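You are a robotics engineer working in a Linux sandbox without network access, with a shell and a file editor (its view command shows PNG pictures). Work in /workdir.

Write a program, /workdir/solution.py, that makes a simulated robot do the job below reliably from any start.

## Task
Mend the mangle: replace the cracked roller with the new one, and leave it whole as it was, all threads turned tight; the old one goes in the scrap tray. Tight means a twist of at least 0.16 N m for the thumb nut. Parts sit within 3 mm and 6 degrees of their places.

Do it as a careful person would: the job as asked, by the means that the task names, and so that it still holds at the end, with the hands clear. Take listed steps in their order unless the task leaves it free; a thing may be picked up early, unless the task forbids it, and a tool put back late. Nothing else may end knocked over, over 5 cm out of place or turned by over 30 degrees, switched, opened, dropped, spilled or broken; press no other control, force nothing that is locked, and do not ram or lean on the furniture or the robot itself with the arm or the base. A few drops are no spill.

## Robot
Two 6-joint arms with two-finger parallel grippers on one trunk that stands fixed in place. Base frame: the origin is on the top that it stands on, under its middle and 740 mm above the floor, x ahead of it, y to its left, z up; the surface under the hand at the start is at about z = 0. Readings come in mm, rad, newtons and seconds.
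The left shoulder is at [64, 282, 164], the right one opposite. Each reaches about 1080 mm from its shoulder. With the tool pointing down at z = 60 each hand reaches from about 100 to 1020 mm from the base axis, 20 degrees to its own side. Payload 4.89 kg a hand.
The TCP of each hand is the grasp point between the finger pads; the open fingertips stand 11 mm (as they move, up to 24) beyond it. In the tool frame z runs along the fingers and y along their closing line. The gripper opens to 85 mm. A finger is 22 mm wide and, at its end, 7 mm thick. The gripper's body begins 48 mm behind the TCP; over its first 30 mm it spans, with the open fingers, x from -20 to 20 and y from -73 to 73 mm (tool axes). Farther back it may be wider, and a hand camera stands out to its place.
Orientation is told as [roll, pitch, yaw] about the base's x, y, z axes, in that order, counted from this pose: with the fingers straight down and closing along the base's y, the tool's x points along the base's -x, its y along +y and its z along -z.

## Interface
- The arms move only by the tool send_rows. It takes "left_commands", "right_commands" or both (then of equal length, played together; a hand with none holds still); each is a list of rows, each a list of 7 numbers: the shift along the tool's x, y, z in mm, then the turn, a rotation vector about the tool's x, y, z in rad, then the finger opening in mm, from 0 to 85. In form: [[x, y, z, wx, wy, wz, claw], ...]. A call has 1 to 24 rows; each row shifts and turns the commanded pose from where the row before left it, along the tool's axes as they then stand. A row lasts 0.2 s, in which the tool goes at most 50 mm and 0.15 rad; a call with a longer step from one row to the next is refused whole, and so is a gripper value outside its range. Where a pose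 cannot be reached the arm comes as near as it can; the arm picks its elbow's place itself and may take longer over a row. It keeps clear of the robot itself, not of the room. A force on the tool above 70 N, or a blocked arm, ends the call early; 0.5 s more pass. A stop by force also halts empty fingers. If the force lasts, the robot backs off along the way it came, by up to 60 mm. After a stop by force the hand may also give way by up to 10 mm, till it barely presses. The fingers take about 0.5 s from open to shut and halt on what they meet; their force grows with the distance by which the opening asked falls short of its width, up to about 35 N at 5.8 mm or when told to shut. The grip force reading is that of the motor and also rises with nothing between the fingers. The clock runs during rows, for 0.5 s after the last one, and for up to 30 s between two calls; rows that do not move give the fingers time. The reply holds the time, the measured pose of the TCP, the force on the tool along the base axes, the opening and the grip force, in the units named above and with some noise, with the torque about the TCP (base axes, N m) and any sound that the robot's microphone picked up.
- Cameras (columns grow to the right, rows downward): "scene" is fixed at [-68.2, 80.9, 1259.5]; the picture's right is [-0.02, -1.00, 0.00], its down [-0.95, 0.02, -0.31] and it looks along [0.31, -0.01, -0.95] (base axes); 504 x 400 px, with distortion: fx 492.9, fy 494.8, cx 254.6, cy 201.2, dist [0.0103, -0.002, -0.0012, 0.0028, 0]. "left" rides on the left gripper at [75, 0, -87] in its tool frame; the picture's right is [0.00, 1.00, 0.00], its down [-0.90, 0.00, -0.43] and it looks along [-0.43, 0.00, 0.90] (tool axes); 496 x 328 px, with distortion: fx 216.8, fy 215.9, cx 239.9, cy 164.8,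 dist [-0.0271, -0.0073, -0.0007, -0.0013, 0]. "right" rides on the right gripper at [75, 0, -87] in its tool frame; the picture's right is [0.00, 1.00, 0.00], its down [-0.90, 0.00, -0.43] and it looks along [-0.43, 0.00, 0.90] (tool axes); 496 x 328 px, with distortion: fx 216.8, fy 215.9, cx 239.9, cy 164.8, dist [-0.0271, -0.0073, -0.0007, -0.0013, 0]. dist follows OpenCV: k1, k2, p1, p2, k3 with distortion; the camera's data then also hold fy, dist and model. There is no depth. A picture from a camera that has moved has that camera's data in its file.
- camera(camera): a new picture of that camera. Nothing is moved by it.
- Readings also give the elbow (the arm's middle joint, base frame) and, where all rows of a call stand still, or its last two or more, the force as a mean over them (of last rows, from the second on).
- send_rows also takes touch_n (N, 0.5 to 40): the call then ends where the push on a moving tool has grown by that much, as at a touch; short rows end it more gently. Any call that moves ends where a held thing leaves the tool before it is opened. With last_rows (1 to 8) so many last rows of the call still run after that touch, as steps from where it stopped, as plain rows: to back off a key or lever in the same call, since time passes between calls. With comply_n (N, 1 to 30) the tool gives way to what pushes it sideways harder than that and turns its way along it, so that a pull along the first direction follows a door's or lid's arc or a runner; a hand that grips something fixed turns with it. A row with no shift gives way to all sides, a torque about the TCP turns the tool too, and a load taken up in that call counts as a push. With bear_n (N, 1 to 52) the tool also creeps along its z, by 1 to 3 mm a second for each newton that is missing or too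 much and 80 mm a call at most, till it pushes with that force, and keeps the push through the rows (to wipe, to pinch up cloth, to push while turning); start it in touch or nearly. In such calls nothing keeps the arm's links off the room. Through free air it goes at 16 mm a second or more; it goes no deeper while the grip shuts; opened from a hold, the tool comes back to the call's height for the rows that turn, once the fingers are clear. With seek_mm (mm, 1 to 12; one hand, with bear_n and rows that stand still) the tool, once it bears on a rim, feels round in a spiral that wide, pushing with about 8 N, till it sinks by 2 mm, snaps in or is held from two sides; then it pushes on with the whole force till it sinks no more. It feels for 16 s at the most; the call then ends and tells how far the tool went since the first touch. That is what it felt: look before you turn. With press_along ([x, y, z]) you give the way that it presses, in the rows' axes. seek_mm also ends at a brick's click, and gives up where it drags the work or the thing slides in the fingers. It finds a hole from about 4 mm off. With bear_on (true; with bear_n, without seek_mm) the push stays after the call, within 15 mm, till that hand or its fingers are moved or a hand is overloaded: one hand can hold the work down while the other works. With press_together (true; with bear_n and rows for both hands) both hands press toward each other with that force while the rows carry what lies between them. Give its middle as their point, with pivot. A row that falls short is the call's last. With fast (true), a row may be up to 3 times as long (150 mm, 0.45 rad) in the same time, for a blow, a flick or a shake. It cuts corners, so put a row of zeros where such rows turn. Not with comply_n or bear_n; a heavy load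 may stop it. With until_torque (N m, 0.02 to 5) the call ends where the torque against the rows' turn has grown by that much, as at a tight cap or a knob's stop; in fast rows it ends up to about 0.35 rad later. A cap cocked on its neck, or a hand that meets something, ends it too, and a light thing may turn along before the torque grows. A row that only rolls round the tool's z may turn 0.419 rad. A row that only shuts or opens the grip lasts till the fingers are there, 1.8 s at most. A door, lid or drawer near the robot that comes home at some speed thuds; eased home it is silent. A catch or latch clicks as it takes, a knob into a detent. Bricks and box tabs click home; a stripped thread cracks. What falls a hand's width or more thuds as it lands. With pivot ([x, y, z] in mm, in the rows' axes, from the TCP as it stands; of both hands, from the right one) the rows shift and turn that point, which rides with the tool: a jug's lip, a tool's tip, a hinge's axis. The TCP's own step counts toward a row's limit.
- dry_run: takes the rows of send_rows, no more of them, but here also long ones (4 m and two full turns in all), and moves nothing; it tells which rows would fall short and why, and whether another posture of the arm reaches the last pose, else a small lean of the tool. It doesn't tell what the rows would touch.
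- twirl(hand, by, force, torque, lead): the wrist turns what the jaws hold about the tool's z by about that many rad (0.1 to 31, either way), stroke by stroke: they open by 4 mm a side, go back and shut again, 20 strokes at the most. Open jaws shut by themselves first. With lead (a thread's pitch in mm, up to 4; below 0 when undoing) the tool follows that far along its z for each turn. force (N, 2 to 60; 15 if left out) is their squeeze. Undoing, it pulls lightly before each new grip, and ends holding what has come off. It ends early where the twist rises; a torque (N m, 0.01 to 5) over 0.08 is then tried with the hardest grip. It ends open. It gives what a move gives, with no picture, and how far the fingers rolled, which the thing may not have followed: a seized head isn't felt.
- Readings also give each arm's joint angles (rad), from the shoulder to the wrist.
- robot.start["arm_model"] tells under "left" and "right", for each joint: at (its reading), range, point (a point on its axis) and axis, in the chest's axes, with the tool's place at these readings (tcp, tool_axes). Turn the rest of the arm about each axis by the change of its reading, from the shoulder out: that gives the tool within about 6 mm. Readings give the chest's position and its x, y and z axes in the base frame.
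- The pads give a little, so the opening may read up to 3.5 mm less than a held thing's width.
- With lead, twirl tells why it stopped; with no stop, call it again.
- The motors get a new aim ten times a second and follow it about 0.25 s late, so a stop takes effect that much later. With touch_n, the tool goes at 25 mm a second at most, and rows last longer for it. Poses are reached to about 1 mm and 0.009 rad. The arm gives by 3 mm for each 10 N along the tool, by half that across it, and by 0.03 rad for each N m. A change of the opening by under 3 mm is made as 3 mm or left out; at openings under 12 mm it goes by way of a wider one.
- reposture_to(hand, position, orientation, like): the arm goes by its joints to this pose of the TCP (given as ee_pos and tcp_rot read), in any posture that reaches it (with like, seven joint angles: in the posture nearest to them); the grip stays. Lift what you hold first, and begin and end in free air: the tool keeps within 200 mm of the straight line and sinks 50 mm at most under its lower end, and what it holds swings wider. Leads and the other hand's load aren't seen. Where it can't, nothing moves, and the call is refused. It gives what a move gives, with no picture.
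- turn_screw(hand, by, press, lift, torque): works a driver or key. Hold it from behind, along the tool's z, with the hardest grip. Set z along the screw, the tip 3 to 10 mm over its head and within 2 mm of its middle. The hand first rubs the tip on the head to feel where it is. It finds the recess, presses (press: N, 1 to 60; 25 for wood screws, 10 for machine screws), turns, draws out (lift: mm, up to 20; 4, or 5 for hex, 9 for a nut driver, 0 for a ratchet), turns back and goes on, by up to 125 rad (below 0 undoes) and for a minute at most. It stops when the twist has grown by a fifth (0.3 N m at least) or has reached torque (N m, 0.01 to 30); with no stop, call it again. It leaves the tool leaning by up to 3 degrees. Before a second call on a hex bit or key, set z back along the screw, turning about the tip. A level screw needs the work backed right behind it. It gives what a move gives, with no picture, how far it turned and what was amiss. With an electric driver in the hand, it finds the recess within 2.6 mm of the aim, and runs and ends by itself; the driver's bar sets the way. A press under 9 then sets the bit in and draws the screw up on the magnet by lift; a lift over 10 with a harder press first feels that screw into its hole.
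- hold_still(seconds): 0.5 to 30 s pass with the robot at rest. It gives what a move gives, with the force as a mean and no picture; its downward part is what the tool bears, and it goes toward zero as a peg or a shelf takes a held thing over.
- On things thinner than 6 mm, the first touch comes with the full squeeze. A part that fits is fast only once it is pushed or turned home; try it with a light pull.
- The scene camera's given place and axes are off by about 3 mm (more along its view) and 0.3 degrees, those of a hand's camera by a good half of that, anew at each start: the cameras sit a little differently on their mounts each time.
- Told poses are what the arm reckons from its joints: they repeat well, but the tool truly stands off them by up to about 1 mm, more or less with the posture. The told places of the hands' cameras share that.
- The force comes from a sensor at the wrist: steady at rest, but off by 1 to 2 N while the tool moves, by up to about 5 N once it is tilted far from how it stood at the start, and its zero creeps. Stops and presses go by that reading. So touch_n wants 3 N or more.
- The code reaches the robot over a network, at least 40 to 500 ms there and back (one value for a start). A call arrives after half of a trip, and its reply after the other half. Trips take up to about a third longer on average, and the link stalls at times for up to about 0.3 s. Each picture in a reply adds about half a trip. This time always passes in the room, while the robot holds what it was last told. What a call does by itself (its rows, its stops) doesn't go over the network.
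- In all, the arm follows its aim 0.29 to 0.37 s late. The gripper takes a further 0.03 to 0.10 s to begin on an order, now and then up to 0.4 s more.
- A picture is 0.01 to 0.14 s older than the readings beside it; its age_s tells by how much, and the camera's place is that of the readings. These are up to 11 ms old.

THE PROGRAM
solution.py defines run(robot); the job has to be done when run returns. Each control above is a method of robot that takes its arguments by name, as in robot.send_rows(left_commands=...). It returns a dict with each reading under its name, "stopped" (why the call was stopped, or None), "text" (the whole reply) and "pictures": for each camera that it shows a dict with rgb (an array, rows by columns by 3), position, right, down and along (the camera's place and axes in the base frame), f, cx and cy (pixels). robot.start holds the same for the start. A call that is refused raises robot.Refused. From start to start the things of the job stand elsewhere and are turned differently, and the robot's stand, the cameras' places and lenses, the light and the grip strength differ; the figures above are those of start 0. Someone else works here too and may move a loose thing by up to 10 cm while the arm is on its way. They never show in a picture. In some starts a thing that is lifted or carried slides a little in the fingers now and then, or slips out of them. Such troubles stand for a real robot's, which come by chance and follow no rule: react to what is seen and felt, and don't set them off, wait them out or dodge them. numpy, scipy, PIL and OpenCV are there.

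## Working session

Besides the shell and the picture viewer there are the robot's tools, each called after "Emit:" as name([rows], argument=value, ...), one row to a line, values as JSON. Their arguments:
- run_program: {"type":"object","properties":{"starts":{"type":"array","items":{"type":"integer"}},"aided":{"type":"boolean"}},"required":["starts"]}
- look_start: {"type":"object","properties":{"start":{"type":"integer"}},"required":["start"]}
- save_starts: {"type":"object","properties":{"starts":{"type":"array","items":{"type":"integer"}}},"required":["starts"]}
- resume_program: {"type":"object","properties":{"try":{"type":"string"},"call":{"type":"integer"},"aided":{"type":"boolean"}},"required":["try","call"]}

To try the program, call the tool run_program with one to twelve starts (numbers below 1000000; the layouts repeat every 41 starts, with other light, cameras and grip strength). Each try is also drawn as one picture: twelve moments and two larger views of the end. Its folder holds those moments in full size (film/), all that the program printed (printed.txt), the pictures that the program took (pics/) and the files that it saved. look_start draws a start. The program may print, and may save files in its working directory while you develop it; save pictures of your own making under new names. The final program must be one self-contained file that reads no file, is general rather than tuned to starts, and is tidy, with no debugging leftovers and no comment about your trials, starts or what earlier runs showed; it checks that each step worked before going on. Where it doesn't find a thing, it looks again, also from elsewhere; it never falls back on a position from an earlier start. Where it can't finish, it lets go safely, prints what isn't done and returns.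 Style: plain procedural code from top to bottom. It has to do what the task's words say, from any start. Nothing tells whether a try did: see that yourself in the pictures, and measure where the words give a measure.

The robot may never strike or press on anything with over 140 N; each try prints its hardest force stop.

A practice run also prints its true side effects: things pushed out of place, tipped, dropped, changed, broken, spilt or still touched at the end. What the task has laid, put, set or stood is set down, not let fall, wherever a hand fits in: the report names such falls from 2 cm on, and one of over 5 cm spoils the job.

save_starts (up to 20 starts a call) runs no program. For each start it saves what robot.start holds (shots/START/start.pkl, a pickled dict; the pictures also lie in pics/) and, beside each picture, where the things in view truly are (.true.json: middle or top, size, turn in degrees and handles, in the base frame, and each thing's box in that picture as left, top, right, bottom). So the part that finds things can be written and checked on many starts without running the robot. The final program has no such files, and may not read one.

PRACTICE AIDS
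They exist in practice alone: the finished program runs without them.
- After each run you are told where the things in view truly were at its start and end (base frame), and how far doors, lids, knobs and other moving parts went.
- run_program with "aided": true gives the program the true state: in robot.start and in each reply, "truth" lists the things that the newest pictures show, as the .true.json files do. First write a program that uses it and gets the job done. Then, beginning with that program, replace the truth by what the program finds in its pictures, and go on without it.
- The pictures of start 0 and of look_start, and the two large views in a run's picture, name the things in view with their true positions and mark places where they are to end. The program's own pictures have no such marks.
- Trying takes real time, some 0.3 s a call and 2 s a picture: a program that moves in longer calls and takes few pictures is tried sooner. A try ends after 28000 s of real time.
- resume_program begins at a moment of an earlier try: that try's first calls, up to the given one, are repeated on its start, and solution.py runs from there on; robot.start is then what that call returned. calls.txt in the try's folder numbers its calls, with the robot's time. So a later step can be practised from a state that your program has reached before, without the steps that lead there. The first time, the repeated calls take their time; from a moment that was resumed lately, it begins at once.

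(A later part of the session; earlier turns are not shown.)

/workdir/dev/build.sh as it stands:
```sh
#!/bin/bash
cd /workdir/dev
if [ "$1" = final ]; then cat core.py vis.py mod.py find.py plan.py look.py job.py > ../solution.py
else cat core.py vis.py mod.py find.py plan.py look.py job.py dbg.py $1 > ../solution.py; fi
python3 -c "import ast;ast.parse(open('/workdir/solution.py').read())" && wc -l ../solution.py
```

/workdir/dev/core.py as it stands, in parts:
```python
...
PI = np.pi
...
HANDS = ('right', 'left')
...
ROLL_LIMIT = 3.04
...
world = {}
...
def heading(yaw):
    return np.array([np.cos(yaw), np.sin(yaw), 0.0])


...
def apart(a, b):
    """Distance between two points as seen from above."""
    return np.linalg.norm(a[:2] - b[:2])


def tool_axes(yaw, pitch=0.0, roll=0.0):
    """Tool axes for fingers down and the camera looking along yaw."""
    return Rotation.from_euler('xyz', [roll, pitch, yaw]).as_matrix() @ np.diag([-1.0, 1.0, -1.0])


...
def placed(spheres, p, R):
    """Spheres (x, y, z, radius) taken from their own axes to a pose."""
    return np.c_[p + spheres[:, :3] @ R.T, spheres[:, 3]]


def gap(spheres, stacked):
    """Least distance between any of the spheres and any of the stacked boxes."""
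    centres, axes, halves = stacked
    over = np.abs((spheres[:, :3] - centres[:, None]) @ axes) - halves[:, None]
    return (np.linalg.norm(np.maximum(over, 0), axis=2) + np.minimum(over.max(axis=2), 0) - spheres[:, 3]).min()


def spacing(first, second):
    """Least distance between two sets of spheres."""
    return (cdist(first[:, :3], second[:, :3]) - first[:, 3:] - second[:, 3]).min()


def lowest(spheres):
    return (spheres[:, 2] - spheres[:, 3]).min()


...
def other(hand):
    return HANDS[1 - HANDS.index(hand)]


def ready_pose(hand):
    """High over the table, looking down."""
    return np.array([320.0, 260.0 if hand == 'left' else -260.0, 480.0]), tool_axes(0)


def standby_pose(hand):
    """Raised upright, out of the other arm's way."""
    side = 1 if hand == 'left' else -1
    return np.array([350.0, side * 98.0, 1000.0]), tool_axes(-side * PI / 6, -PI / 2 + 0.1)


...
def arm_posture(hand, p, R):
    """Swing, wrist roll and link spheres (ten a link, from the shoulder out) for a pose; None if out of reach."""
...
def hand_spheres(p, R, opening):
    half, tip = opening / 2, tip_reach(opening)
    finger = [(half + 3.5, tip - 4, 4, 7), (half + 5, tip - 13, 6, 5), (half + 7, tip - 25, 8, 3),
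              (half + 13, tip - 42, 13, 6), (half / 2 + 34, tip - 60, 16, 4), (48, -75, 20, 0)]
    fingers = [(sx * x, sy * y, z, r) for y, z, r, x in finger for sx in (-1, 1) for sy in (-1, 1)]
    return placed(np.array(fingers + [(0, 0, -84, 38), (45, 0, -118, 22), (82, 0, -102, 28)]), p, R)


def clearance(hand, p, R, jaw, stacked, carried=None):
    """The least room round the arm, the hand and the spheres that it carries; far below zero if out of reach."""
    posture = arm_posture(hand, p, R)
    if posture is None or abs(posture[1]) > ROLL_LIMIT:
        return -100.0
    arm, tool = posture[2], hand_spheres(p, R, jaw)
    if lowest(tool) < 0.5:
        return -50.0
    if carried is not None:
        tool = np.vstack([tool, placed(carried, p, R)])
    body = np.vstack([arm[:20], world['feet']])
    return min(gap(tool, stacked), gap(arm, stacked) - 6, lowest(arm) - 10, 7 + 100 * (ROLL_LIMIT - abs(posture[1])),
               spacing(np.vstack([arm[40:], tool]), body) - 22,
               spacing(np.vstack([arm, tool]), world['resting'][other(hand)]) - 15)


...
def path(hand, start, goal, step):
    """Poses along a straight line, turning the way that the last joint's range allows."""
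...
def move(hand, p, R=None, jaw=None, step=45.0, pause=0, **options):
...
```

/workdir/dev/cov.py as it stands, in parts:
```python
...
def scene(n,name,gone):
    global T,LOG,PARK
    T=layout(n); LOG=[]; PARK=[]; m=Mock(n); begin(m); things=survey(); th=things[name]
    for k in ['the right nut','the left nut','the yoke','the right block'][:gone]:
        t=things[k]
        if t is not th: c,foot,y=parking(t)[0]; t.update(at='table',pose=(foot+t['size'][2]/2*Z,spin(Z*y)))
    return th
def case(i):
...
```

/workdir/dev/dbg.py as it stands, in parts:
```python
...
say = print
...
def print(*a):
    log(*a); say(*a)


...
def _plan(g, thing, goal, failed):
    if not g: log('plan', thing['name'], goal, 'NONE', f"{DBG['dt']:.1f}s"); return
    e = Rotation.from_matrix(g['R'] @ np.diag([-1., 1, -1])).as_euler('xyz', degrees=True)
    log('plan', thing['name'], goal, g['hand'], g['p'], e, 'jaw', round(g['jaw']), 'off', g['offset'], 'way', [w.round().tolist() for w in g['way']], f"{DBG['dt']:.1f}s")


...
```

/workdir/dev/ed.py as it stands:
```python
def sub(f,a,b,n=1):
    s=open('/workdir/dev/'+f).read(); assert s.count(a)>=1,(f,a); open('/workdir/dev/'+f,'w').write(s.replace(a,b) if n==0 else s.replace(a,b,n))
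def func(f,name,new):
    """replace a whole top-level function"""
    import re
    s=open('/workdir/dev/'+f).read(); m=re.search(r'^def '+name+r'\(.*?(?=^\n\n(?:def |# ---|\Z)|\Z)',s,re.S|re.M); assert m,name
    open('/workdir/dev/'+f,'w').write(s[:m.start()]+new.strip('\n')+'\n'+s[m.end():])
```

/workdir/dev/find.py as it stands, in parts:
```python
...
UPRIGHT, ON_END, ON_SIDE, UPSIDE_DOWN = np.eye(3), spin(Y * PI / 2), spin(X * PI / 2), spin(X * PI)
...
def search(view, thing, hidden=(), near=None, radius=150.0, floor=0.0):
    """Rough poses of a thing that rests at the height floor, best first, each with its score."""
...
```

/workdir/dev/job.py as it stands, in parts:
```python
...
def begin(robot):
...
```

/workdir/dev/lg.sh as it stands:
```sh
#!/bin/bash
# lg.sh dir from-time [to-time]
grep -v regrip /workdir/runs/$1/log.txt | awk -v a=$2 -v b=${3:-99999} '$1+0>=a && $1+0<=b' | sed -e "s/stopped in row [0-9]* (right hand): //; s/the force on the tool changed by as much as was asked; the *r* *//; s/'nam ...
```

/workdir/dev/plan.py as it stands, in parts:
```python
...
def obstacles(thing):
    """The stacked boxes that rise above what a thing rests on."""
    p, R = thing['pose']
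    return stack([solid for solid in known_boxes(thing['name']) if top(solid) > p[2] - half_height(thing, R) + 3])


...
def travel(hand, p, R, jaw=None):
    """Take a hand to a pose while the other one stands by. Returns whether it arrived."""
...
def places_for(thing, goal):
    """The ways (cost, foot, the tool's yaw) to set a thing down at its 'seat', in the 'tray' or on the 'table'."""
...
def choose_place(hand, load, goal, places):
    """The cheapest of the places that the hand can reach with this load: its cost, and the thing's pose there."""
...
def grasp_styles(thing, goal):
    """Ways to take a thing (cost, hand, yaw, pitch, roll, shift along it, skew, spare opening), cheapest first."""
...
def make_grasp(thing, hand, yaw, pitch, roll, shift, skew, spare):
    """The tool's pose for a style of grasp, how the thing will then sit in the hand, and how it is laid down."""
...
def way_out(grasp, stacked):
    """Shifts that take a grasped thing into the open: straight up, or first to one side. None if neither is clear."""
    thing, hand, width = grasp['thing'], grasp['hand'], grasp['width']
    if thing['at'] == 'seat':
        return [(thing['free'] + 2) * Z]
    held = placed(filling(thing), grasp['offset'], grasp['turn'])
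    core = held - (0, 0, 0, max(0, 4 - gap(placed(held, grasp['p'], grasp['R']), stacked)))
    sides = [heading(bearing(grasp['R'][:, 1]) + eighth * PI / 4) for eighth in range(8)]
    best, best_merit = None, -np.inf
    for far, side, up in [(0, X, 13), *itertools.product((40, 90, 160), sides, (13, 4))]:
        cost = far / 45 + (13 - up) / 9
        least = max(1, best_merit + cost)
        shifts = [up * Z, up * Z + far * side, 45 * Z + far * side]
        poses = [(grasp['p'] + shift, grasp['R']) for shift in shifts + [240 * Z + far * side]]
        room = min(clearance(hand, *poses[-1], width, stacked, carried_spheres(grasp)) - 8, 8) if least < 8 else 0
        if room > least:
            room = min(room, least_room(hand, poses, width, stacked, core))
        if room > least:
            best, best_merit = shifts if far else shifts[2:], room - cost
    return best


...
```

```bash
cd /workdir/dev; W=230 ./lg.sh 038_start500002 600 | tail -42; ./build.sh final
```

```text
603 trace p13 cracked roller [ 368.1 -296.6 24.5] -> [ 367. -300.3 21. ] yaw -0.1 z [0. 0. 1.] | err [-1. -0.3 -4. ] tyaw 180.0 tilt 12 table axis [1, -0, 0] 5.3s
613 make_out p14 scrap tray [ 368. -295.2 15. ] yaw 178.8 z [0. 0. 1.] | err [-1. -0.2 0. ] tyaw -90.0 tilt 0
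613 == bring new roller seat
621 sight p15 x1 new roller [447. 130. 10.] -> [446.6 132. 21. ] yaw -82.1 z [0. 0. 1.] | err [-0.4 1. 0. ] tyaw 98.0 tilt 0 0.5s
621 plan new roller seat right [451.6 132.7 33. ] [-22.9 0. -82.1] jaw 58 off [ 0. 0. 13.] way [[0, 0, 45]] 0.2s
638 take p16 True [446.7 131.8 21.1] yaw 97.9 z [0. 0. 1.] | err [-0.3 0.8 0.1] tyaw 98.0 tilt 0 r [450.5, 132.5, 77] [-0.398, 0.004, -1.44] F[-0.3, -0.4, -4.3] op 41.6 
650 hold p17 new roller [-0.6 -0. 11.9] tilt [-0. -0.1 0.3] err [ 1.1 -0.1 -0.1]
654 STOP {'touch_n': 8} [347.9, 49.9, 158.2] [0, 0, 1.564] F[-0.6, -0.6, -4] op 41.6 
654 hold p18 new roller [-3. 0. 12.1] tilt [ 0. -1.4 0.4] err [-1.9 0.1 -0.1]
659 STOP {'bear_n': 10, 'seek_mm': 4} it sank and bears again, or is held from two sides; com r [347.4, 49.2, 141.9] [-0.009, 0.036, 1.569] F[-0.3, -1.4, 0.1] op 41.6 
659 fit_in True [-0.5 1.8 -0.3]
662 == bring right block seat
669 sight p19 x1 right block [ 230.4 -152.6 10. ] -> [ 229.7 -152.8 27. ] yaw -179.6 z [0. 0. 1.] | err [-0.3 -0.8 0. ] tyaw 0.0 tilt 0 0.5s
669 plan right block seat right [ 229.7 -152.8 51.5] [0. 0. 0.4] jaw 48 off [ 0. 0. 24.5] way [[0, 0, 45]] 0.0s
686 take p20 True [ 229.5 -152.8 27. ] yaw 0.3 z [0. 0. 1.] | err [-0.5 -0.8 0. ] tyaw 0.0 tilt 0 r [228.8, -153.1, 96.4] [0, 0.002, 0.005] F[-0.1, -0.7, -0.7] op 32.0 
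696 hold p21 block [-1.2 0. 25.1] tilt [0. 0. 0.] err [-0.5 0.5 -0. ]
703 STOP {'touch_n': 8} [347.8, -49, 190.7] [-0.002, -0.002, -1.567] F[-0.5, -1.4, 1.9] op 32.0 
703 fit_in True [-0.2 -0.3 -0.4]
706 == bring left block seat
713 sight p22 x1 left block [259.9 266.6 10. ] -> [259. 266.5 27. ] yaw -0.0 z [0. 0. 1.] | err [ 0. -0.5 0. ] tyaw 180.0 tilt 0 0.5s
713 plan left block seat right [259. 266.5 51.5] [ 0. 0. -0.] jaw 48 off [ 0. 0. 24.5] way [[0, 0, 45]] 0.0s
730 take p23 True [258.6 266.8 27. ] yaw 0.2 z [0. 0. 1.] | err [-0.4 -0.2 0. ] tyaw 180.0 tilt 0 r [258.3, 267, 96.5] [0, 0.005, 0.004] F[-0.3, -0.3, -0.7] op 32.0 
738 hold p24 block [-1.2 0. 27.2] tilt [0. 0. 0.] err [-0.5 -0.2 0.5]
743 STOP {'touch_n': 8} [348.7, 148.7, 192.8] [0, -0.004, 1.569] F[-0.5, -0.8, 1.4] op 32.0 
743 fit_in True [ 0.7 0. -0.4]
746 == bring yoke seat
752 sight p25 x1 yoke [ 620.6 -153.1 10. ] -> [ 620.8 -153.6 8. ] yaw 89.8 z [0. 0. 1.] | err [-0.2 -0.6 0. ] tyaw -90.0 tilt 0 0.8s
752 plan yoke seat right [ 620.8 -153.6 25.8] [ 0. 0. 89.8] jaw 48 off [ 0. 0. 17.8] way [[0, 0, 45]] 0.0s
768 take p26 True [ 620.6 -153.2 8. ] yaw 89.9 z [0. 0. 1.] | err [-0.4 -0.2 -0. ] tyaw -90.0 tilt 0 r [620.6, -152.9, 70.2] [0, 0.007, 1.57] F[-0.4, -0.6, -1.4] op 32.0 
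776 hold p27 yoke [-0. 0. 16.3] tilt [ 0. -0.7 -0.1] err [ 1.2 -0.3 -1.1]
784 STOP {'touch_n': 8} [348.3, 50.4, 226.5] [-0.005, 0.011, 1.569] F[-0.1, -2.6, 0.9] op 32.0 
784 hold p28 yoke [-0. 0. 17.] tilt [ 0. -0.2 -0. ] err [ 0.8 -0.3 -0.5]
789 STOP {'bear_n': 10, 'seek_mm': 4} it sank and bears again, or is held from two sides; com r [348.4, 50, 217.9] [-0.002, 0.022, 1.574] F[-1, -1.2, 5.6] op 32.0 
789 fit_in True [ 0.4 -0.3 -0.1]
792 == bring right nut seat
815 sight p29 x1 right nut [ 154.9 -367. 10. ] -> [ 154.9 -366.8 8. ] yaw 0.0 z [0. 0. 1.] | err [-0.1 0.2 0. ] tyaw -66.0 tilt 0 0.4s
815 plan right nut seat NONE 0.0s
815 plan right nut table NONE 5.7s
815 Traceback (most recent call last):
1609 ../solution.py
```

```bash
cd /workdir/dev; export OMP_NUM_THREADS=1; cat > t57.py <<'E'
import sys; sys.argv=['x','near','1','0']; exec(open('cov.py').read())
np.set_printoptions(precision=2)
def parts(hand,p,R,jaw,stacked):
    po=arm_posture(hand,p,R)
    if po is None or abs(po[1])>ROLL_LIMIT: return dict(reach=-100)
    arm,tool=po[2],hand_spheres(p,R,jaw); body=np.vstack([arm[:20],world['feet']])
    return dict(low=100 if lowest(tool)>=0.5 else -50,tool=gap(tool,stacked),arm=gap(arm,stacked)-6,armlow=lowest(arm)-10,own=spacing(np.vstack([arm[40:],tool]),arm[:20])-22,feet=spacing(np.vstack([arm[40:],tool]),world['feet'])-22,other=spacing(np.vstack([arm,tool]),world['resting'][other(hand)])-15)
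th=scene(7,'the right nut',0); th.update(at='table',pose=(np.array([155,-367,8.]),UPRIGHT))
st=obstacles(th); out=[]
for cost,hand,*style in grasp_styles(th,'table'):
    g=make_grasp(th,hand,*style); ps=[parts(hand,g['p']-b*g['R'][:,2],g['R'],g['jaw'],st) for b in (0,20,45,110)]
    m=min((v,k) for d in ps for k,v in d.items()); out.append((m,hand,np.round(style,2).tolist(),g))
for h in HANDS:
  for m,hand,style,g in sorted([o for o in out if o[1]==h],key=lambda o:-o[0][0])[:8]:
    w=way_out(g,st) if m[0]>2 else None
    print(round(m[0],1),m[1],hand,style,w, {k:round(v) for k,v in parts(hand,g['p'],g['R'],g['jaw'],st).items()})
print(world['resting']['right'][::5])
E
python3 t57.py
```

```text
4.3 feet right [0.52, 1.0, -0.25, 0.0, 0.0, 16.0] None {'low': 100, 'tool': 5, 'arm': 10, 'armlow': 35, 'own': 31, 'feet': 4, 'other': 418}
3.7 feet right [0.52, 1.0, 0.25, 0.0, 0.0, 16.0] None {'low': 100, 'tool': 4, 'arm': 12, 'armlow': 35, 'own': 45, 'feet': 4, 'other': 418}
3.5 feet right [3.67, -0.79, 0.0, 0.0, 0.0, 16.0] None {'low': 100, 'tool': 18, 'arm': 28, 'armlow': 54, 'own': 49, 'feet': 3, 'other': 417}
3.5 feet right [0.52, 0.79, 0.0, 0.0, 0.0, 16.0] None {'low': 100, 'tool': 18, 'arm': 28, 'armlow': 54, 'own': 4, 'feet': 3, 'other': 417}
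3.3 feet right [0.52, 1.0, -0.25, 0.0, 0.0, 10.0] None {'low': 100, 'tool': 4, 'arm': 9, 'armlow': 35, 'own': 31, 'feet': 3, 'other': 418}
3.1 feet right [0.52, 0.79, 0.25, 0.0, 0.0, 16.0] None {'low': 100, 'tool': 19, 'arm': 30, 'armlow': 56, 'own': 16, 'feet': 3, 'other': 421}
3.1 feet right [3.67, -0.79, -0.25, 0.0, 0.0, 16.0] None {'low': 100, 'tool': 19, 'arm': 30, 'armlow': 56, 'own': 33, 'feet': 3, 'other': 421}
2.8 feet right [0.52, 1.0, 0.25, 0.0, 0.0, 10.0] None {'low': 100, 'tool': 4, 'arm': 12, 'armlow': 35, 'own': 45, 'feet': 3, 'other': 418}
2.6 feet left [3.67, -0.35, -0.25, 0.0, 0.0, 16.0] None {'low': 100, 'tool': 42, 'arm': 41, 'armlow': 83, 'own': 274, 'feet': 3, 'other': 36}
1.6 feet left [3.67, -0.35, 0.0, 0.0, 0.0, 16.0] None {'low': 100, 'tool': 41, 'arm': 31, 'armlow': 82, 'own': 274, 'feet': 2, 'other': 33}
1.5 feet left [3.67, -0.35, -0.25, 0.0, 0.0, 10.0] None {'low': 100, 'tool': 42, 'arm': 41, 'armlow': 83, 'own': 274, 'feet': 1, 'other': 36}
0.6 feet left [3.67, -0.35, 0.0, 0.0, 0.0, 10.0] None {'low': 100, 'tool': 41, 'arm': 31, 'armlow': 82, 'own': 274, 'feet': 1, 'other': 33}
-2.9 feet left [0.26, 0.79, 0.25, 0.0, 0.0, 16.0] None {'low': 100, 'tool': 21, 'arm': 8, 'armlow': 56, 'own': 274, 'feet': -3, 'other': 23}
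-3.1 feet left [3.93, -0.35, -0.25, 0.0, 0.0, 16.0] None {'low': 100, 'tool': 32, 'arm': 36, 'armlow': 83, 'own': 274, 'feet': -3, 'other': 41}
-3.5 feet left [3.93, -0.35, -0.25, 0.0, 0.0, 10.0] None {'low': 100, 'tool': 32, 'arm': 36, 'armlow': 83, 'own': 274, 'feet': -3, 'other': 41}
-3.5 feet left [0.26, 0.79, 0.25, 0.0, 0.0, 10.0] None {'low': 100, 'tool': 21, 'arm': 8, 'armlow': 55, 'own': 274, 'feet': -4, 'other': 23}
[[  60.   -420.1   164.     66.  ]
 [  18.36 -347.92  164.     66.  ]
 [  -8.96 -300.57  164.     50.  ]
 [ -27.35 -311.18  399.15   50.  ]
 [  26.9  -439.2   587.28   64.  ]
 [ -14.74 -367.01  587.28   64.  ]
 [  26.9  -439.2   587.28   48.  ]
 [ 121.   -380.41  774.71   48.  ]
 [ 203.78 -346.38  924.66   46.  ]
 [ 164.36 -278.05  924.66   46.  ]
 [ 132.82 -223.38  924.66   46.  ]
 [ 137.63 -220.61  979.94   46.  ]
 [ 141.47 -218.4  1024.16   43.  ]
 [ 202.27 -183.29 1017.12   43.  ]]
```

```bash
cd /workdir/dev; cat > pD.py <<'E'


def run(robot):
    import re
    begin(robot)
    for hand in sorted(HANDS, key=lambda hand: abs(world['aim'][hand][0][1])):
        move(hand, *ready_pose(hand), 85)
    for hand in HANDS:
        move(hand, *standby_pose(hand))
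    base = world['shoulder']['right'] * (1, 1, 0)
    shown = 0
    for hand in HANDS:
        travel(hand, *ready_pose(hand), 45)
        move(hand, np.array([400., -300, 300]))
        for way, pitch, flip in itertools.product((0.5, 1.1, -0.2), (0, 0.35, 0.79, 1.0), (0, 1)):
            R = tool_axes(way, pitch) if not flip else tool_axes(way + PI, -pitch)
            p0, R0 = world['aim'][hand]
            far = base + 215 * heading(way) + 24 * Z
            if not arm_posture(hand, far, R) or abs(arm_posture(hand, far, R)[1]) > 3: continue
            poses = path(hand, (p0, R0), (far + 100 * Z, R), 1000)
            poses = [poses[0], poses[len(poses) // 3], poses[2 * len(poses) // 3], poses[-1], (far, R)] + [(far - 7 * k * heading(way), R) for k in range(1, 21)]
            rows = [[*map(float, Ra.T @ (pb - pa)), *map(float, Rotation.from_matrix(Ra.T @ Rb).as_rotvec()), 45] for (pa, Ra), (pb, Rb) in zip(poses, poses[1:])]
            try: text = robot.dry_run(**{hand + '_commands': rows})['text']
            except robot.Refused as e: text = 'refused ' + str(e)
            if shown < 2: say(text[:600]); shown += 1
            m = re.search(r'rows? (\d+)', text); k = min(int(m[1]) if m else 24, 24)
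            p = poses[k][0]; po = arm_posture(hand, p, R); tool = hand_spheres(p, R, 45)
            s = po and [round(v) for v in (spacing(np.vstack([po[2][40:], tool]), world['feet']), spacing(np.vstack([po[2][40:], tool]), po[2][:20]), spacing(np.vstack([po[2], tool]), world['resting'][other(hand)]))]
            say(hand, way, pitch, flip, 'row', k, 'dist', round(apart(p, base)), 'feet/own/other', s, text[:150].replace('\n', ' / '))
E
./build.sh pD.py
```

```text
1741 ../solution.py
```

Emit:
run_program(starts=[4], aided=true)

```text
start 4: the program ran to its end; ended at 44 s after 54 calls; force stops 0; side effects: none; picture: runs/039_start4/film.png
truly, at the start (base frame, mm): new roller middle [331.0, 318.0, 21.0], turned 120.0 degrees; bearing block middle [248.0, 250.0, 166.0], turned -90.0 degrees; bearing block middle [248.0, 50.0, 166.0], turned -90.0 degrees; yoke bar middle [247.0, 150.0, 201.0], turned -90.0 degrees; thumb nut middle [248.0, 287.0, 217.0], turned -90.0 degrees; thumb nut middle [248.0, 13.0, 217.0], turned -90.0 degrees; cracked roller middle [249.0, 150.0, 130.0], turned -90.0 degrees; scrap top [268.0, -195.0, 4.0], turned -90.0 degrees; mangle leaflet middle [550.0, 499.0, 133.0], turned -86.0 degrees; cranked lower roller middle [248.0, 131.0, 84.0], turned to 0.0 degrees (shut 0.0, open 360.0)
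truly, at the end (base frame, mm): new roller middle [331.0, 318.0, 21.0], turned 120.0 degrees; bearing block middle [248.0, 250.0, 166.0], turned -90.0 degrees; bearing block middle [248.0, 50.0, 166.0], turned -90.0 degrees; yoke bar middle [247.0, 150.0, 201.0], turned -90.0 degrees; thumb nut middle [248.0, 287.0, 217.0], turned -90.0 degrees; thumb nut middle [248.0, 13.0, 217.0], turned -90.0 degrees; cracked roller middle [249.0, 150.0, 130.0], turned -90.0 degrees; scrap top [268.0, -195.0, 4.0], turned -90.0 degrees; scrap tray middle [268.0, -195.0, 15.0], turned -90.0 degrees
truly, parts that move: cranked lower roller turns from 0 (shut) to 360 (open) degrees: 0 at the start, 0 to 0 on the way, 0 at the end
1.0 0 row 21 dist 96 feet/own/other [2, 296, 44] left hand would fall short: row 21, 22, 23, 24 (row 21: the arm would meet the robot's body; short by 6.0 mm and 0.0 rad; no clear posture reaches the
left 0.5 1.0 1 row 21 dist 96 feet/own/other [2, 296, 87] left hand would fall short: row 21, 22, 23, 24 (row 21: the arm would meet the robot's body; short by 6.0 mm and 0.0 rad; no clear posture reaches the
left 1.1 0 0 row 10 dist 173 feet/own/other [-11, 296, -9] left hand would fall short: row 10, 11, 12, 13, 14, 15, 16, 17, 18, 19, 20, 21, 22, 23, 24 (row 10: the arm would meet the other arm; short by 5.0 mm 
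left 1.1 0 1 row 16 dist 131 feet/own/other [10, 296, 1] left hand would fall short: row 16, 17, 18, 19, 20, 21, 22, 23, 24 (row 16: the arm would meet the other arm; short by 7.0 mm and 0.0 rad; no clear po
left 1.1 0.35 0 row 15 dist 138 feet/own/other [-9, 293, -12] left hand would fall short: row 15, 16, 17, 18, 19, 20, 21, 22, 23, 24 (row 15: the arm would meet the other arm; short by 4.0 mm and 0.0 rad; no clea
left 1.1 0.35 1 row 20 dist 103 feet/own/other [13, 296, 15] left hand would fall short: row 20, 21, 22, 23, 24 (row 20: the arm would meet the robot's body; short by 5.0 mm and 0.0 rad; no clear posture reaches
left 1.1 0.79 0 row 21 dist 96 feet/own/other [2, 288, 0] left hand would fall short: row 21, 22, 23, 24 (row 21: the arm would meet the robot's body; short by 8.0 mm and 0.0 rad; no clear posture reaches the
left 1.1 0.79 1 row 21 dist 96 feet/own/other [2, 288, 46] left hand would fall short: row 21, 22, 23, 24 (row 21: the arm would meet the robot's body; short by 8.0 mm and 0.0 rad; no clear posture reaches the
left 1.1 1.0 0 row 21 dist 96 feet/own/other [2, 280, 23] left hand would fall short: row 21, 22, 23, 24 (row 21: the arm would meet the robot's body; short by 8.0 mm and 0.0 rad; no clear posture reaches the
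left 1.1 1.0 1 row 21 dist 96 feet/own/other [2, 280, 60] left hand would fall short: row 21, 22, 23, 24 (row 21: the arm would meet the robot's body; short by 8.0 mm and 0.0 rad; no clear posture reaches the
left -0.2 0 0 row 2 dist 215 feet/own/other None left hand would fall short: row 2, 3, 6, 7, 8, 9, 10, 11, 12, 13, 14, 15, 16, 17, 18, 19, 20, 21, 22, 23, 24 (row 2: joint 3 at its end (1 is at the s
left -0.2 0 1 row 2 dist 250 feet/own/other [150, 296, 161] left hand would fall short: row 2, 3, 4, 5, 6, 7, 8, 9, 10, 11, 12, 13, 14, 15, 16, 17, 18, 19, 20, 21, 22, 23, 24 (row 2: joint 6 at its end (1 is at
```

```bash
cd /workdir/dev; ./build.sh final; cut -c1-260 /workdir/runs/039_start4/printed.txt
```

```text
1609 ../solution.py
right hand would fall short: row 14, 15, 16, 17, 18, 19, 20, 21, 22, 23, 24 (row 14: the arm would meet the robot's body; short by 9.0 mm and 0.0 rad; no clear posture reaches the last pose from here)
right 0.5 0.35 0 row 14 dist 145 feet/own/other None right hand would fall short: row 14, 15, 16, 17, 18, 19, 20, 21, 22, 23, 24 (row 14: the arm would meet the robot's body; short by 9.0 mm and 0.0 rad;
right hand would fall short: row 14, 15, 16, 17, 18, 19, 20, 21, 22, 23, 24 (row 14: the arm would meet the robot's body; short by 9.0 mm and 0.0 rad; no clear posture reaches the last pose from here)
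right 0.5 0.35 1 row 14 dist 145 feet/own/other None right hand would fall short: row 14, 15, 16, 17, 18, 19, 20, 21, 22, 23, 24 (row 14: the arm would meet the robot's body; short by 9.0 mm and 0.0 rad;
right 0.5 0.79 0 row 21 dist 96 feet/own/other [2, 3, 434] right hand would fall short: row 21, 22, 23, 24 (row 21: the arm would meet the robot's body; short by 8.0 mm and 0.0 rad; no clear posture reaches th
right 0.5 0.79 1 row 21 dist 96 feet/own/other [2, 51, 434] right hand would fall short: row 21, 22, 23, 24 (row 21: the arm would meet the robot's body; short by 8.0 mm and 0.0 rad; no clear posture reaches th
right 0.5 1.0 0 row 21 dist 96 feet/own/other [2, 30, 432] right hand would fall short: row 21, 22, 23, 24 (row 21: the arm would meet the robot's body; short by 10.0 mm and 0.0 rad; no clear posture reaches t
right 0.5 1.0 1 row 21 dist 96 feet/own/other [2, 66, 432] right hand would fall short: row 21, 22, 23, 24 (row 21: the arm would meet the robot's body; short by 9.0 mm and 0.0 rad; no clear posture reaches th
right 1.1 0.35 0 row 14 dist 145 feet/own/other None right hand would fall short: row 14, 15, 16, 17, 18, 19, 20, 21, 22, 23, 24 (row 14: the arm would meet the robot's body; short by 9.0 mm and 0.0 rad;
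right 1.1 0.35 1 row 14 dist 145 feet/own/other None right hand would fall short: row 14, 15, 16, 17, 18, 19, 20, 21, 22, 23, 24 (row 14: the arm would meet the robot's body; short by 9.0 mm and 0.0 rad;
right 1.1 0.79 0 row 20 dist 103 feet/own/other [9, 10, 395] right hand would fall short: row 20, 21, 22, 23, 24 (row 20: the arm would meet the robot's body; short by 4.0 mm and 0.0 rad; no clear posture reache
right 1.1 0.79 1 row 20 dist 103 feet/own/other [9, 57, 395] right hand would fall short: row 20, 21, 22, 23, 24 (row 20: the arm would meet the robot's body; short by 4.0 mm and 0.0 rad; no clear posture reache
right 1.1 1.0 0 row 20 dist 103 feet/own/other [9, 37, 375] right hand would fall short: row 20, 21, 22, 23, 24 (row 20: the arm would meet the robot's body; short by 4.0 mm and 0.0 rad; no clear posture reache
right 1.1 1.0 1 row 20 dist 103 feet/own/other [9, 71, 375] right hand would fall short: row 20, 21, 22, 23, 24 (row 20: the arm would meet the robot's body; short by 4.0 mm and 0.0 rad; no clear posture reache
right -0.2 0.35 0 row 14 dist 145 feet/own/other None right hand would fall short: row 14, 15, 16, 17, 18, 19, 20, 21, 22, 23, 24 (row 14: the arm would meet the robot's body; short by 9.0 mm and 0.0 rad;
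right -0.2 0.35 1 row 14 dist 145 feet/own/other None right hand would fall short: row 14, 15, 16, 17, 18, 19, 20, 21, 22, 23, 24 (row 14: the arm would meet the robot's body; short by 9.0 mm and 0.0 rad;
right -0.2 0.79 0 row 21 dist 96 feet/own/other [2, 3, 469] right hand would fall short: row 21, 22, 23, 24 (row 21: the arm would meet the robot's body; short by 8.0 mm and 0.0 rad; no clear posture reaches th
right -0.2 0.79 1 row 21 dist 96 feet/own/other [2, 51, 469] right hand would fall short: row 21, 22, 23, 24 (row 21: the arm would meet the robot's body; short by 8.0 mm and 0.0 rad; no clear posture reaches th
right -0.2 1.0 0 row 21 dist 96 feet/own/other [2, 30, 483] right hand would fall short: row 21, 22, 23, 24 (row 21: the arm would meet the robot's body; short by 10.0 mm and 0.0 rad; no clear posture reaches t
right -0.2 1.0 1 row 21 dist 96 feet/own/other [2, 66, 483] right hand would fall short: row 21, 22, 23, 24 (row 21: the arm would meet the robot's body; short by 10.0 mm and 0.0 rad; no clear posture reaches t
left 0.5 0 0 row 10 dist 173 feet/own/other [-11, 296, 5] left hand would fall short: row 10, 11, 12, 13, 14, 15, 16, 17, 18, 19, 20, 21, 22, 23, 24 (row 10: the arm would meet the other arm; short by 4.0 mm 
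left 0.5 0 1 row 16 dist 131 feet/own/other [10, 296, 22] left hand would fall short: row 16, 17, 18, 19, 20, 21, 22, 23, 24 (row 16: the arm would meet the other arm; short by 5.0 mm and 0.0 rad; no clear po
left 0.5 0.35 0 row 16 dist 131 feet/own/other [-16, 296, -4] left hand would fall short: row 16, 17, 18, 19, 20, 21, 22, 23, 24 (row 16: the arm would meet the other arm; short by 8.0 mm and 0.0 rad; no clear po
left 0.5 0.35 1 row 21 dist 96 feet/own/other [6, 296, 30] left hand would fall short: row 21, 22, 23, 24 (row 21: the arm would meet the other arm; short by 10.0 mm and 0.0 rad; no clear posture reaches the l
left 0.5 0.79 0 row 21 dist 96 feet/own/other [2, 296, 17] left hand would fall short: row 21, 22, 23, 24 (row 21: the arm would meet the robot's body; short by 5.0 mm and 0.0 rad; no clear posture reaches the
left 0.5 0.79 1 row 21 dist 96 feet/own/other [2, 296, 71] left hand would fall short: row 21, 22, 23, 24 (row 21: the arm would meet the robot's body; short by 6.0 mm and 0.0 rad; no clear posture reaches the
left 0.5 1.0 0 row 21 dist 96 feet/own/other [2, 296, 44] left hand would fall short: row 21, 22, 23, 24 (row 21: the arm would meet the robot's body; short by 6.0 mm and 0.0 rad; no clear posture reaches the
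left 0.5 1.0 1 row 21 dist 96 feet/own/other [2, 296, 87] left hand would fall short: row 21, 22, 23, 24 (row 21: the arm would meet the robot's body; short by 6.0 mm and 0.0 rad; no clear posture reaches the
left 1.1 0 0 row 10 dist 173 feet/own/other [-11, 296, -9] left hand would fall short: row 10, 11, 12, 13, 14, 15, 16, 17, 18, 19, 20, 21, 22, 23, 24 (row 10: the arm would meet the other arm; short by 5.0 mm 
left 1.1 0 1 row 16 dist 131 feet/own/other [10, 296, 1] left hand would fall short: row 16, 17, 18, 19, 20, 21, 22, 23, 24 (row 16: the arm would meet the other arm; short by 7.0 mm and 0.0 rad; no clear po
left 1.1 0.35 0 row 15 dist 138 feet/own/other [-9, 293, -12] left hand would fall short: row 15, 16, 17, 18, 19, 20, 21, 22, 23, 24 (row 15: the arm would meet the other arm; short by 4.0 mm and 0.0 rad; no clea
left 1.1 0.35 1 row 20 dist 103 feet/own/other [13, 296, 15] left hand would fall short: row 20, 21, 22, 23, 24 (row 20: the arm would meet the robot's body; short by 5.0 mm and 0.0 rad; no clear posture reaches
left 1.1 0.79 0 row 21 dist 96 feet/own/other [2, 288, 0] left hand would fall short: row 21, 22, 23, 24 (row 21: the arm would meet the robot's body; short by 8.0 mm and 0.0 rad; no clear posture reaches the
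left 1.1 0.79 1 row 21 dist 96 feet/own/other [2, 288, 46] left hand would fall short: row 21, 22, 23, 24 (row 21: the arm would meet the robot's body; short by 8.0 mm and 0.0 rad; no clear posture reaches the
left 1.1 1.0 0 row 21 dist 96 feet/own/other [2, 280, 23] left hand would fall short: row 21, 22, 23, 24 (row 21: the arm would meet the robot's body; short by 8.0 mm and 0.0 rad; no clear posture reaches the
left 1.1 1.0 1 row 21 dist 96 feet/own/other [2, 280, 60] left hand would fall short: row 21, 22, 23, 24 (row 21: the arm would meet the robot's body; short by 8.0 mm and 0.0 rad; no clear posture reaches the
left -0.2 0 0 row 2 dist 215 feet/own/other None left hand would fall short: row 2, 3, 6, 7, 8, 9, 10, 11, 12, 13, 14, 15, 16, 17, 18, 19, 20, 21, 22, 23, 24 (row 2: joint 3 at its end (1 is at the s
left -0.2 0 1 row 2 dist 250 feet/own/other [150, 296, 161] left hand would fall short: row 2, 3, 4, 5, 6, 7, 8, 9, 10, 11, 12, 13, 14, 15, 16, 17, 18, 19, 20, 21, 22, 23, 24 (row 2: joint 6 at its end (1 is at
```

```bash
cd /workdir/dev; export OMP_NUM_THREADS=1; cat > /tmp/e.py <<'E'
exec(open('/workdir/dev/ed.py').read())
sub('core.py','''    body = np.vstack([arm[:20], world['feet']])
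    return min(gap(tool, stacked), gap(arm, stacked) - 6, lowest(arm) - 10, 7 + 100 * (ROLL_LIMIT - abs(posture[1])),
               spacing(np.vstack([arm[40:], tool]), body) - 22,
''','''    fore = np.vstack([arm[40:], tool])
    return min(gap(tool, stacked), gap(arm, stacked) - 6, lowest(arm) - 10, 7 + 100 * (ROLL_LIMIT - abs(posture[1])),
               spacing(fore, arm[:20]) - 22, spacing(fore, world['feet']) - 15,
''')
sub('plan.py','''*itertools.product((40, 90, 160), sides, (13, 4))]:
        cost = far / 45 + (13 - up) / 9
''','''*itertools.product((40, 90, 160), sides, (45, 13, 4))]:
        cost = far / 45 + (up < 10)
''')
E
python3 /tmp/e.py; cat >> t57.py <<'E'
t0=time.time(); g=_plan(th,'table',[]); print(g and (g['hand'],g['p'],g['R'][:,2],g['way']),time.time()-t0)
E
python3 t57.py | tail -1; (python3 cov.py near 1 150 > a.txt 2>&1 & python3 cov.py far 2 150 > b.txt 2>&1; wait); cat a.txt b.txt
```

```text
('right', array([ 165.1 , -361.17,   25.27]), array([-0.61, -0.35, -0.71]), [array([ 0.,  0., 13.]), array([ 38.64, -10.35,  13.  ]), array([ 38.64, -10.35,  45.  ])]) 2.243983507156372
X 2 L24 nut UPRIGHT u11 v-174 z8 yaw-137 xy[ 359. -124.] 3s
X 55 L18 block UPRIGHT u17 v-76 z39 yaw-180 xy[ 365. -326.] 2s
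X 56 L27 block UPRIGHT u-8 v9 z39 yaw88 xy[340.  59.] 40s
X 89 L7 nut UPSIDE_DOWN u19 v-182 z8 yaw115 xy[ 368. -132.] 2s
X 101 L8 block UPRIGHT u11 v63 z39 yaw129 xy[309.  63.] 4s
X 103 L17 nut UPSIDE_DOWN u16 v-179 z8 yaw125 xy[ 315. -179.] 2s
X 132 L33 nut UPRIGHT u-26 v200 z8 yaw-163 xy[222. 450.] 2s
X 139 L12 block UPRIGHT u28 v-136 z39 yaw143 xy[ 376. -186.] 2s
bad 8 of 150
X 15 L32 block ON_END u-140 v107 z12 yaw-52 xy[ 58. 307.] 21s
X 44 L18 nut ON_SIDE u-192 v-150 z15 yaw170 xy[ 157. -400.] 1s
X 66 L37 nut ON_SIDE u159 v497 z15 yaw120 xy[407. 747.] 1s
X 95 L8 block ON_SIDE u-161 v338 z16 yaw-143 xy[137. 338.] 75s
X 134 L14 block UPRIGHT u-285 v-284 z27 yaw-52 xy[  13. -334.] 2s
bad 5 of 150
```

```bash
cd /workdir/dev; export OMP_NUM_THREADS=1; cat > t58.py <<'E'
import sys; cases=list(map(int,sys.argv[3:])); sys.argv=['x',sys.argv[1],sys.argv[2],'0']; exec(open('cov.py').read())
np.set_printoptions(precision=2)
def parts(hand,p,R,jaw,stacked):
    po=arm_posture(hand,p,R)
    if po is None or abs(po[1])>ROLL_LIMIT: return dict(reach=-100)
    arm,tool=po[2],hand_spheres(p,R,jaw)
    return dict(low=100 if lowest(tool)>=0.5 else -50,tool=gap(tool,stacked),arm=gap(arm,stacked)-6,armlow=lowest(arm)-10,own=spacing(np.vstack([arm[40:],tool]),arm[:20])-22,feet=spacing(np.vstack([arm[40:],tool]),world['feet'])-15,other=spacing(np.vstack([arm,tool]),world['resting'][other(hand)])-15)
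for i in cases:
  n,th,rn,u,v,yaw=case(i); print('case',i,n,th['kind'],rn,th['pose'][0],'origin',world['origin'],round(np.degrees(yaw)))
  st=obstacles(th); out=[]
  for cost,hand,*style in grasp_styles(th,'table'):
    g=make_grasp(th,hand,*style); ps=[parts(hand,g['p']-b*g['R'][:,2],g['R'],g['jaw'],st) for b in (0,20,45,110)]
    m=min((v,k,j) for j,d in enumerate(ps) for k,v in d.items()); out.append((m,hand,np.round(style,2).tolist(),g))
  for h in HANDS:
   for m,hand,style,g in sorted([o for o in out if o[1]==h],key=lambda o:-o[0][0])[:3]:
    g['way']=w=way_out(g,st) if m[0]>2 else None
    print(' ',round(m[0],1),m[1:],hand,style,w and w[-1], w and bool(choose_place(hand,g,'table',places_for(th,'table'))), {k:round(v) for k,v in parts(hand,g['p'],g['R'],g['jaw'],st).items()})
E
python3 t58.py far 2 15 44 95 134
```

```text
case 15 32 block ON_END [ 58.18 306.64  12.  ] origin [198.3 200.    0. ] -52
  -8.6 ('other', 1) right [2.23, -0.35, 0.25, -14.0, -0.25, 16.0] None None {'low': 100, 'tool': 9, 'arm': -6, 'armlow': 83, 'own': 273, 'feet': 16, 'other': -7}
  -8.6 ('other', 1) right [2.23, -0.35, 0.25, -14.0, -0.25, 10.0] None None {'low': 100, 'tool': 9, 'arm': -6, 'armlow': 83, 'own': 273, 'feet': 16, 'other': -7}
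  -11.8 ('arm', 0) right [2.23, -0.79, 0.25, -14.0, -0.5, 10.0] None None {'low': 100, 'tool': 20, 'arm': -12, 'armlow': 55, 'own': 242, 'feet': 28, 'other': 12}
  21.2 ('tool', 3) left [2.23, -0.79, 0.0, -14.0, -0.5, 16.0] None None {'low': 100, 'tool': 28, 'arm': 33, 'armlow': 53, 'own': 61, 'feet': 30, 'other': 290}
  21.2 ('tool', 3) left [2.23, -0.79, 0.0, -14.0, -0.5, 10.0] None None {'low': 100, 'tool': 29, 'arm': 33, 'armlow': 53, 'own': 61, 'feet': 29, 'other': 290}
  18.7 ('feet', 0) left [-0.91, 1.0, 0.0, 0.0, -0.5, 16.0] None None {'low': 100, 'tool': 24, 'arm': 23, 'armlow': 32, 'own': 35, 'feet': 19, 'other': 270}
case 44 18 nut ON_SIDE [ 156.73 -399.79   14.5 ] origin [ 348.3 -250.     0. ] 170
  -8.1 ('feet', 0) right [6.11, 1.0, 0.25, 0.0, 0.0, 10.0] None None {'low': 100, 'tool': 10, 'arm': -5, 'armlow': 34, 'own': 17, 'feet': -8, 'other': 463}
  -8.3 ('feet', 0) right [6.11, 1.0, 0.25, 0.0, 0.0, 16.0] None None {'low': 100, 'tool': 10, 'arm': -5, 'armlow': 34, 'own': 17, 'feet': -8, 'other': 463}
  -9.0 ('feet', 0) right [2.97, -0.79, -0.25, 0.0, 0.0, 10.0] None None {'low': 100, 'tool': 13, 'arm': 11, 'armlow': 55, 'own': 15, 'feet': -9, 'other': 458}
  -3.7 ('feet', 0) left [2.97, -0.35, 0.0, 0.0, 0.5, 16.0] None None {'low': 100, 'tool': 22, 'arm': -2, 'armlow': 85, 'own': 274, 'feet': -4, 'other': 22}
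  -4.5 ('feet', 0) left [2.97, -0.35, 0.0, 0.0, 0.5, 10.0] None None {'low': 100, 'tool': 22, 'arm': -2, 'armlow': 85, 'own': 274, 'feet': -5, 'other': 22}
  -7.3 ('tool', 3) left [2.97, -0.35, 0.0, 0.0, 0.25, 16.0] None None {'low': 100, 'tool': 26, 'arm': 6, 'armlow': 85, 'own': 274, 'feet': -5, 'other': 22}
case 95 8 block ON_SIDE [137.06 337.58  16.  ] origin [298.3   0.    0. ] -143
  16.8 ('feet', 0) right [2.21, -0.35, 0.25, -14.0, 0.5, 16.0] None None {'low': 100, 'tool': 38, 'arm': 18, 'armlow': 83, 'own': 274, 'feet': 17, 'other': 42}
  16.5 ('feet', 0) right [2.21, -0.35, 0.25, -14.0, 0.5, 10.0] None None {'low': 100, 'tool': 38, 'arm': 18, 'armlow': 83, 'own': 274, 'feet': 16, 'other': 42}
  8.2 ('arm', 0) right [2.21, -0.35, -0.25, -14.0, -0.25, 10.0] None None {'low': 100, 'tool': 58, 'arm': 8, 'armlow': 83, 'own': 271, 'feet': 17, 'other': 15}
  18.8 ('arm', 2) left [5.35, 0.79, 0.0, 14.0, -0.25, 16.0] None None {'low': 100, 'tool': 29, 'arm': 29, 'armlow': 56, 'own': 27, 'feet': 20, 'other': 374}
  18.8 ('arm', 2) left [5.35, 0.79, 0.0, 14.0, -0.25, 10.0] None None {'low': 100, 'tool': 30, 'arm': 29, 'armlow': 56, 'own': 27, 'feet': 20, 'other': 374}
  17.9 ('own', 0) left [5.35, 0.79, 0.25, 14.0, -0.25, 16.0] None None {'low': 100, 'tool': 45, 'arm': 56, 'armlow': 56, 'own': 18, 'feet': 19, 'other': 340}
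case 134 14 block UPRIGHT [  12.89 -334.06   27.  ] origin [298.3 -50.    0. ] -52
  0.0 ('feet', 0) right [-0.9, -0.79, 0.0, 0.0, -0.25, 16.0] None None {'low': 100, 'tool': 129, 'arm': 85, 'armlow': 67, 'own': 30, 'feet': 0, 'other': 335}
  -0.5 ('feet', 0) right [2.24, 1.0, -0.25, 0.0, -0.25, 16.0] None None {'low': 100, 'tool': 136, 'arm': 74, 'armlow': 43, 'own': 18, 'feet': 0, 'other': 322}
  -0.9 ('feet', 0) right [2.24, 1.0, -0.25, 0.0, 0.0, 16.0] None None {'low': 100, 'tool': 140, 'arm': 107, 'armlow': 43, 'own': 19, 'feet': -1, 'other': 366}
  -22.8 ('feet', 0) left [3.81, -0.79, 0.25, 0.0, 0.0, 10.0] None None {'low': 100, 'tool': 87, 'arm': -9, 'armlow': 64, 'own': 264, 'feet': -23, 'other': -22}
  -23.7 ('feet', 0) left [3.81, -0.79, 0.25, 0.0, 0.0, 16.0] None None {'low': 100, 'tool': 87, 'arm': -9, 'armlow': 64, 'own': 264, 'feet': -24, 'other': -22}
  -25.7 ('other', 0) left [3.81, -0.79, 0.0, 0.0, 0.25, 16.0] None None {'low': 100, 'tool': 90, 'arm': -4, 'armlow': 67, 'own': 264, 'feet': -24, 'other': -26}
```

```bash
cd /workdir/dev; export OMP_NUM_THREADS=1; cat > /tmp/e.py <<'E'
exec(open('/workdir/dev/ed.py').read())
func('core.py','clearance','''
def clearance(hand, p, R, jaw, stacked, carried=None):
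    """The least room round the arm, the hand and the spheres that it carries; far below zero if out of reach."""
    posture = arm_posture(hand, p, R)
    if posture is None or abs(posture[1]) > ROLL_LIMIT:
        return -100.0
    arm, bare = posture[2], hand_spheres(p, R, jaw)
    if lowest(bare) < 0.5:
        return -50.0
    tool = bare if carried is None else np.vstack([bare, placed(carried, p, R)])
    return min(gap(tool, stacked), gap(arm, stacked) - 6, lowest(arm) - 10, 7 + 100 * (ROLL_LIMIT - abs(posture[1])),
               spacing(np.vstack([arm[40:], bare]), world['feet']) - 15, spacing(tool, world['feet']) + 6,
               spacing(np.vstack([arm[40:], tool]), arm[:20]) - 22,
               spacing(np.vstack([arm, tool]), world['resting'][other(hand)]) - 15)
''')
E
python3 /tmp/e.py; grep -n -A3 "def clearance" core.py | head -3; sed -n '/^def clearance/,/^def reading/p' core.py | tail -8;  ONLY="15 44 95 134" python3 cov.py far 2 150
```

```text
162:def clearance(hand, p, R, jaw, stacked, carried=None):
163-    """The least room round the arm, the hand and the spheres that it carries; far below zero if out of reach."""
164-    posture = arm_posture(hand, p, R)
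               spacing(np.vstack([arm[40:], bare]), world['feet']) - 15, spacing(tool, world['feet']) + 6,
               spacing(np.vstack([arm[40:], tool]), arm[:20]) - 22,
               spacing(np.vstack([arm, tool]), world['resting'][other(hand)]) - 15)


# ---------------------------------------------------------------- moving

def reading(hand, name):
X 44 L18 nut ON_SIDE u-192 v-150 z15 yaw170 xy[ 157. -400.] 1s
X 134 L14 block UPRIGHT u-285 v-284 z27 yaw-52 xy[  13. -334.] 2s
bad 2 of 150
```

```bash
cd /workdir/dev; cat summ.py | head -30; ./build.sh; python3 -c "print([ (n,n%41) for n in range(700000,700012)])"
```

```text
import json,pickle,glob,sys
import numpy as np
for s in range(41):
    th={}
    for c in ['scene','left','right']:
        for t in json.load(open(f'shots/{s}/pics/000_{c}.true.json'))['things']:
            key=(t['name'],tuple(t.get('centre',t.get('top'))))
            th[key]=t
    st=pickle.load(open(f'shots/{s}/start.pkl','rb'))
    out=f"{s}: L{st['left_ee_pos']} R{st['right_ee_pos']} cam{st['pictures']['scene']['position']} {st['pictures']['scene']['rgb'].shape} {st['pictures']['left']['rgb'].shape}\n    "
    for k,t in sorted(th.items()):
        if t['name'] in('bearing block','thumb nut','scrap'): continue
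        out+=f"{t['name'][:9]}{[int(x) for x in k[1]]}y{t.get('yaw',t.get('axis'))}"+(f"s{[int(x) for x in t['size']]}" if t['name'] in('yoke bar','new roller') and t['size'] not in([304,32,16],[228,42,42]) else '')+'; '
    print(out)
1711 ../solution.py
[(700000, 7), (700001, 8), (700002, 9), (700003, 10), (700004, 11), (700005, 12), (700006, 13), (700007, 14), (700008, 15), (700009, 16), (700010, 17), (700011, 18)]
```

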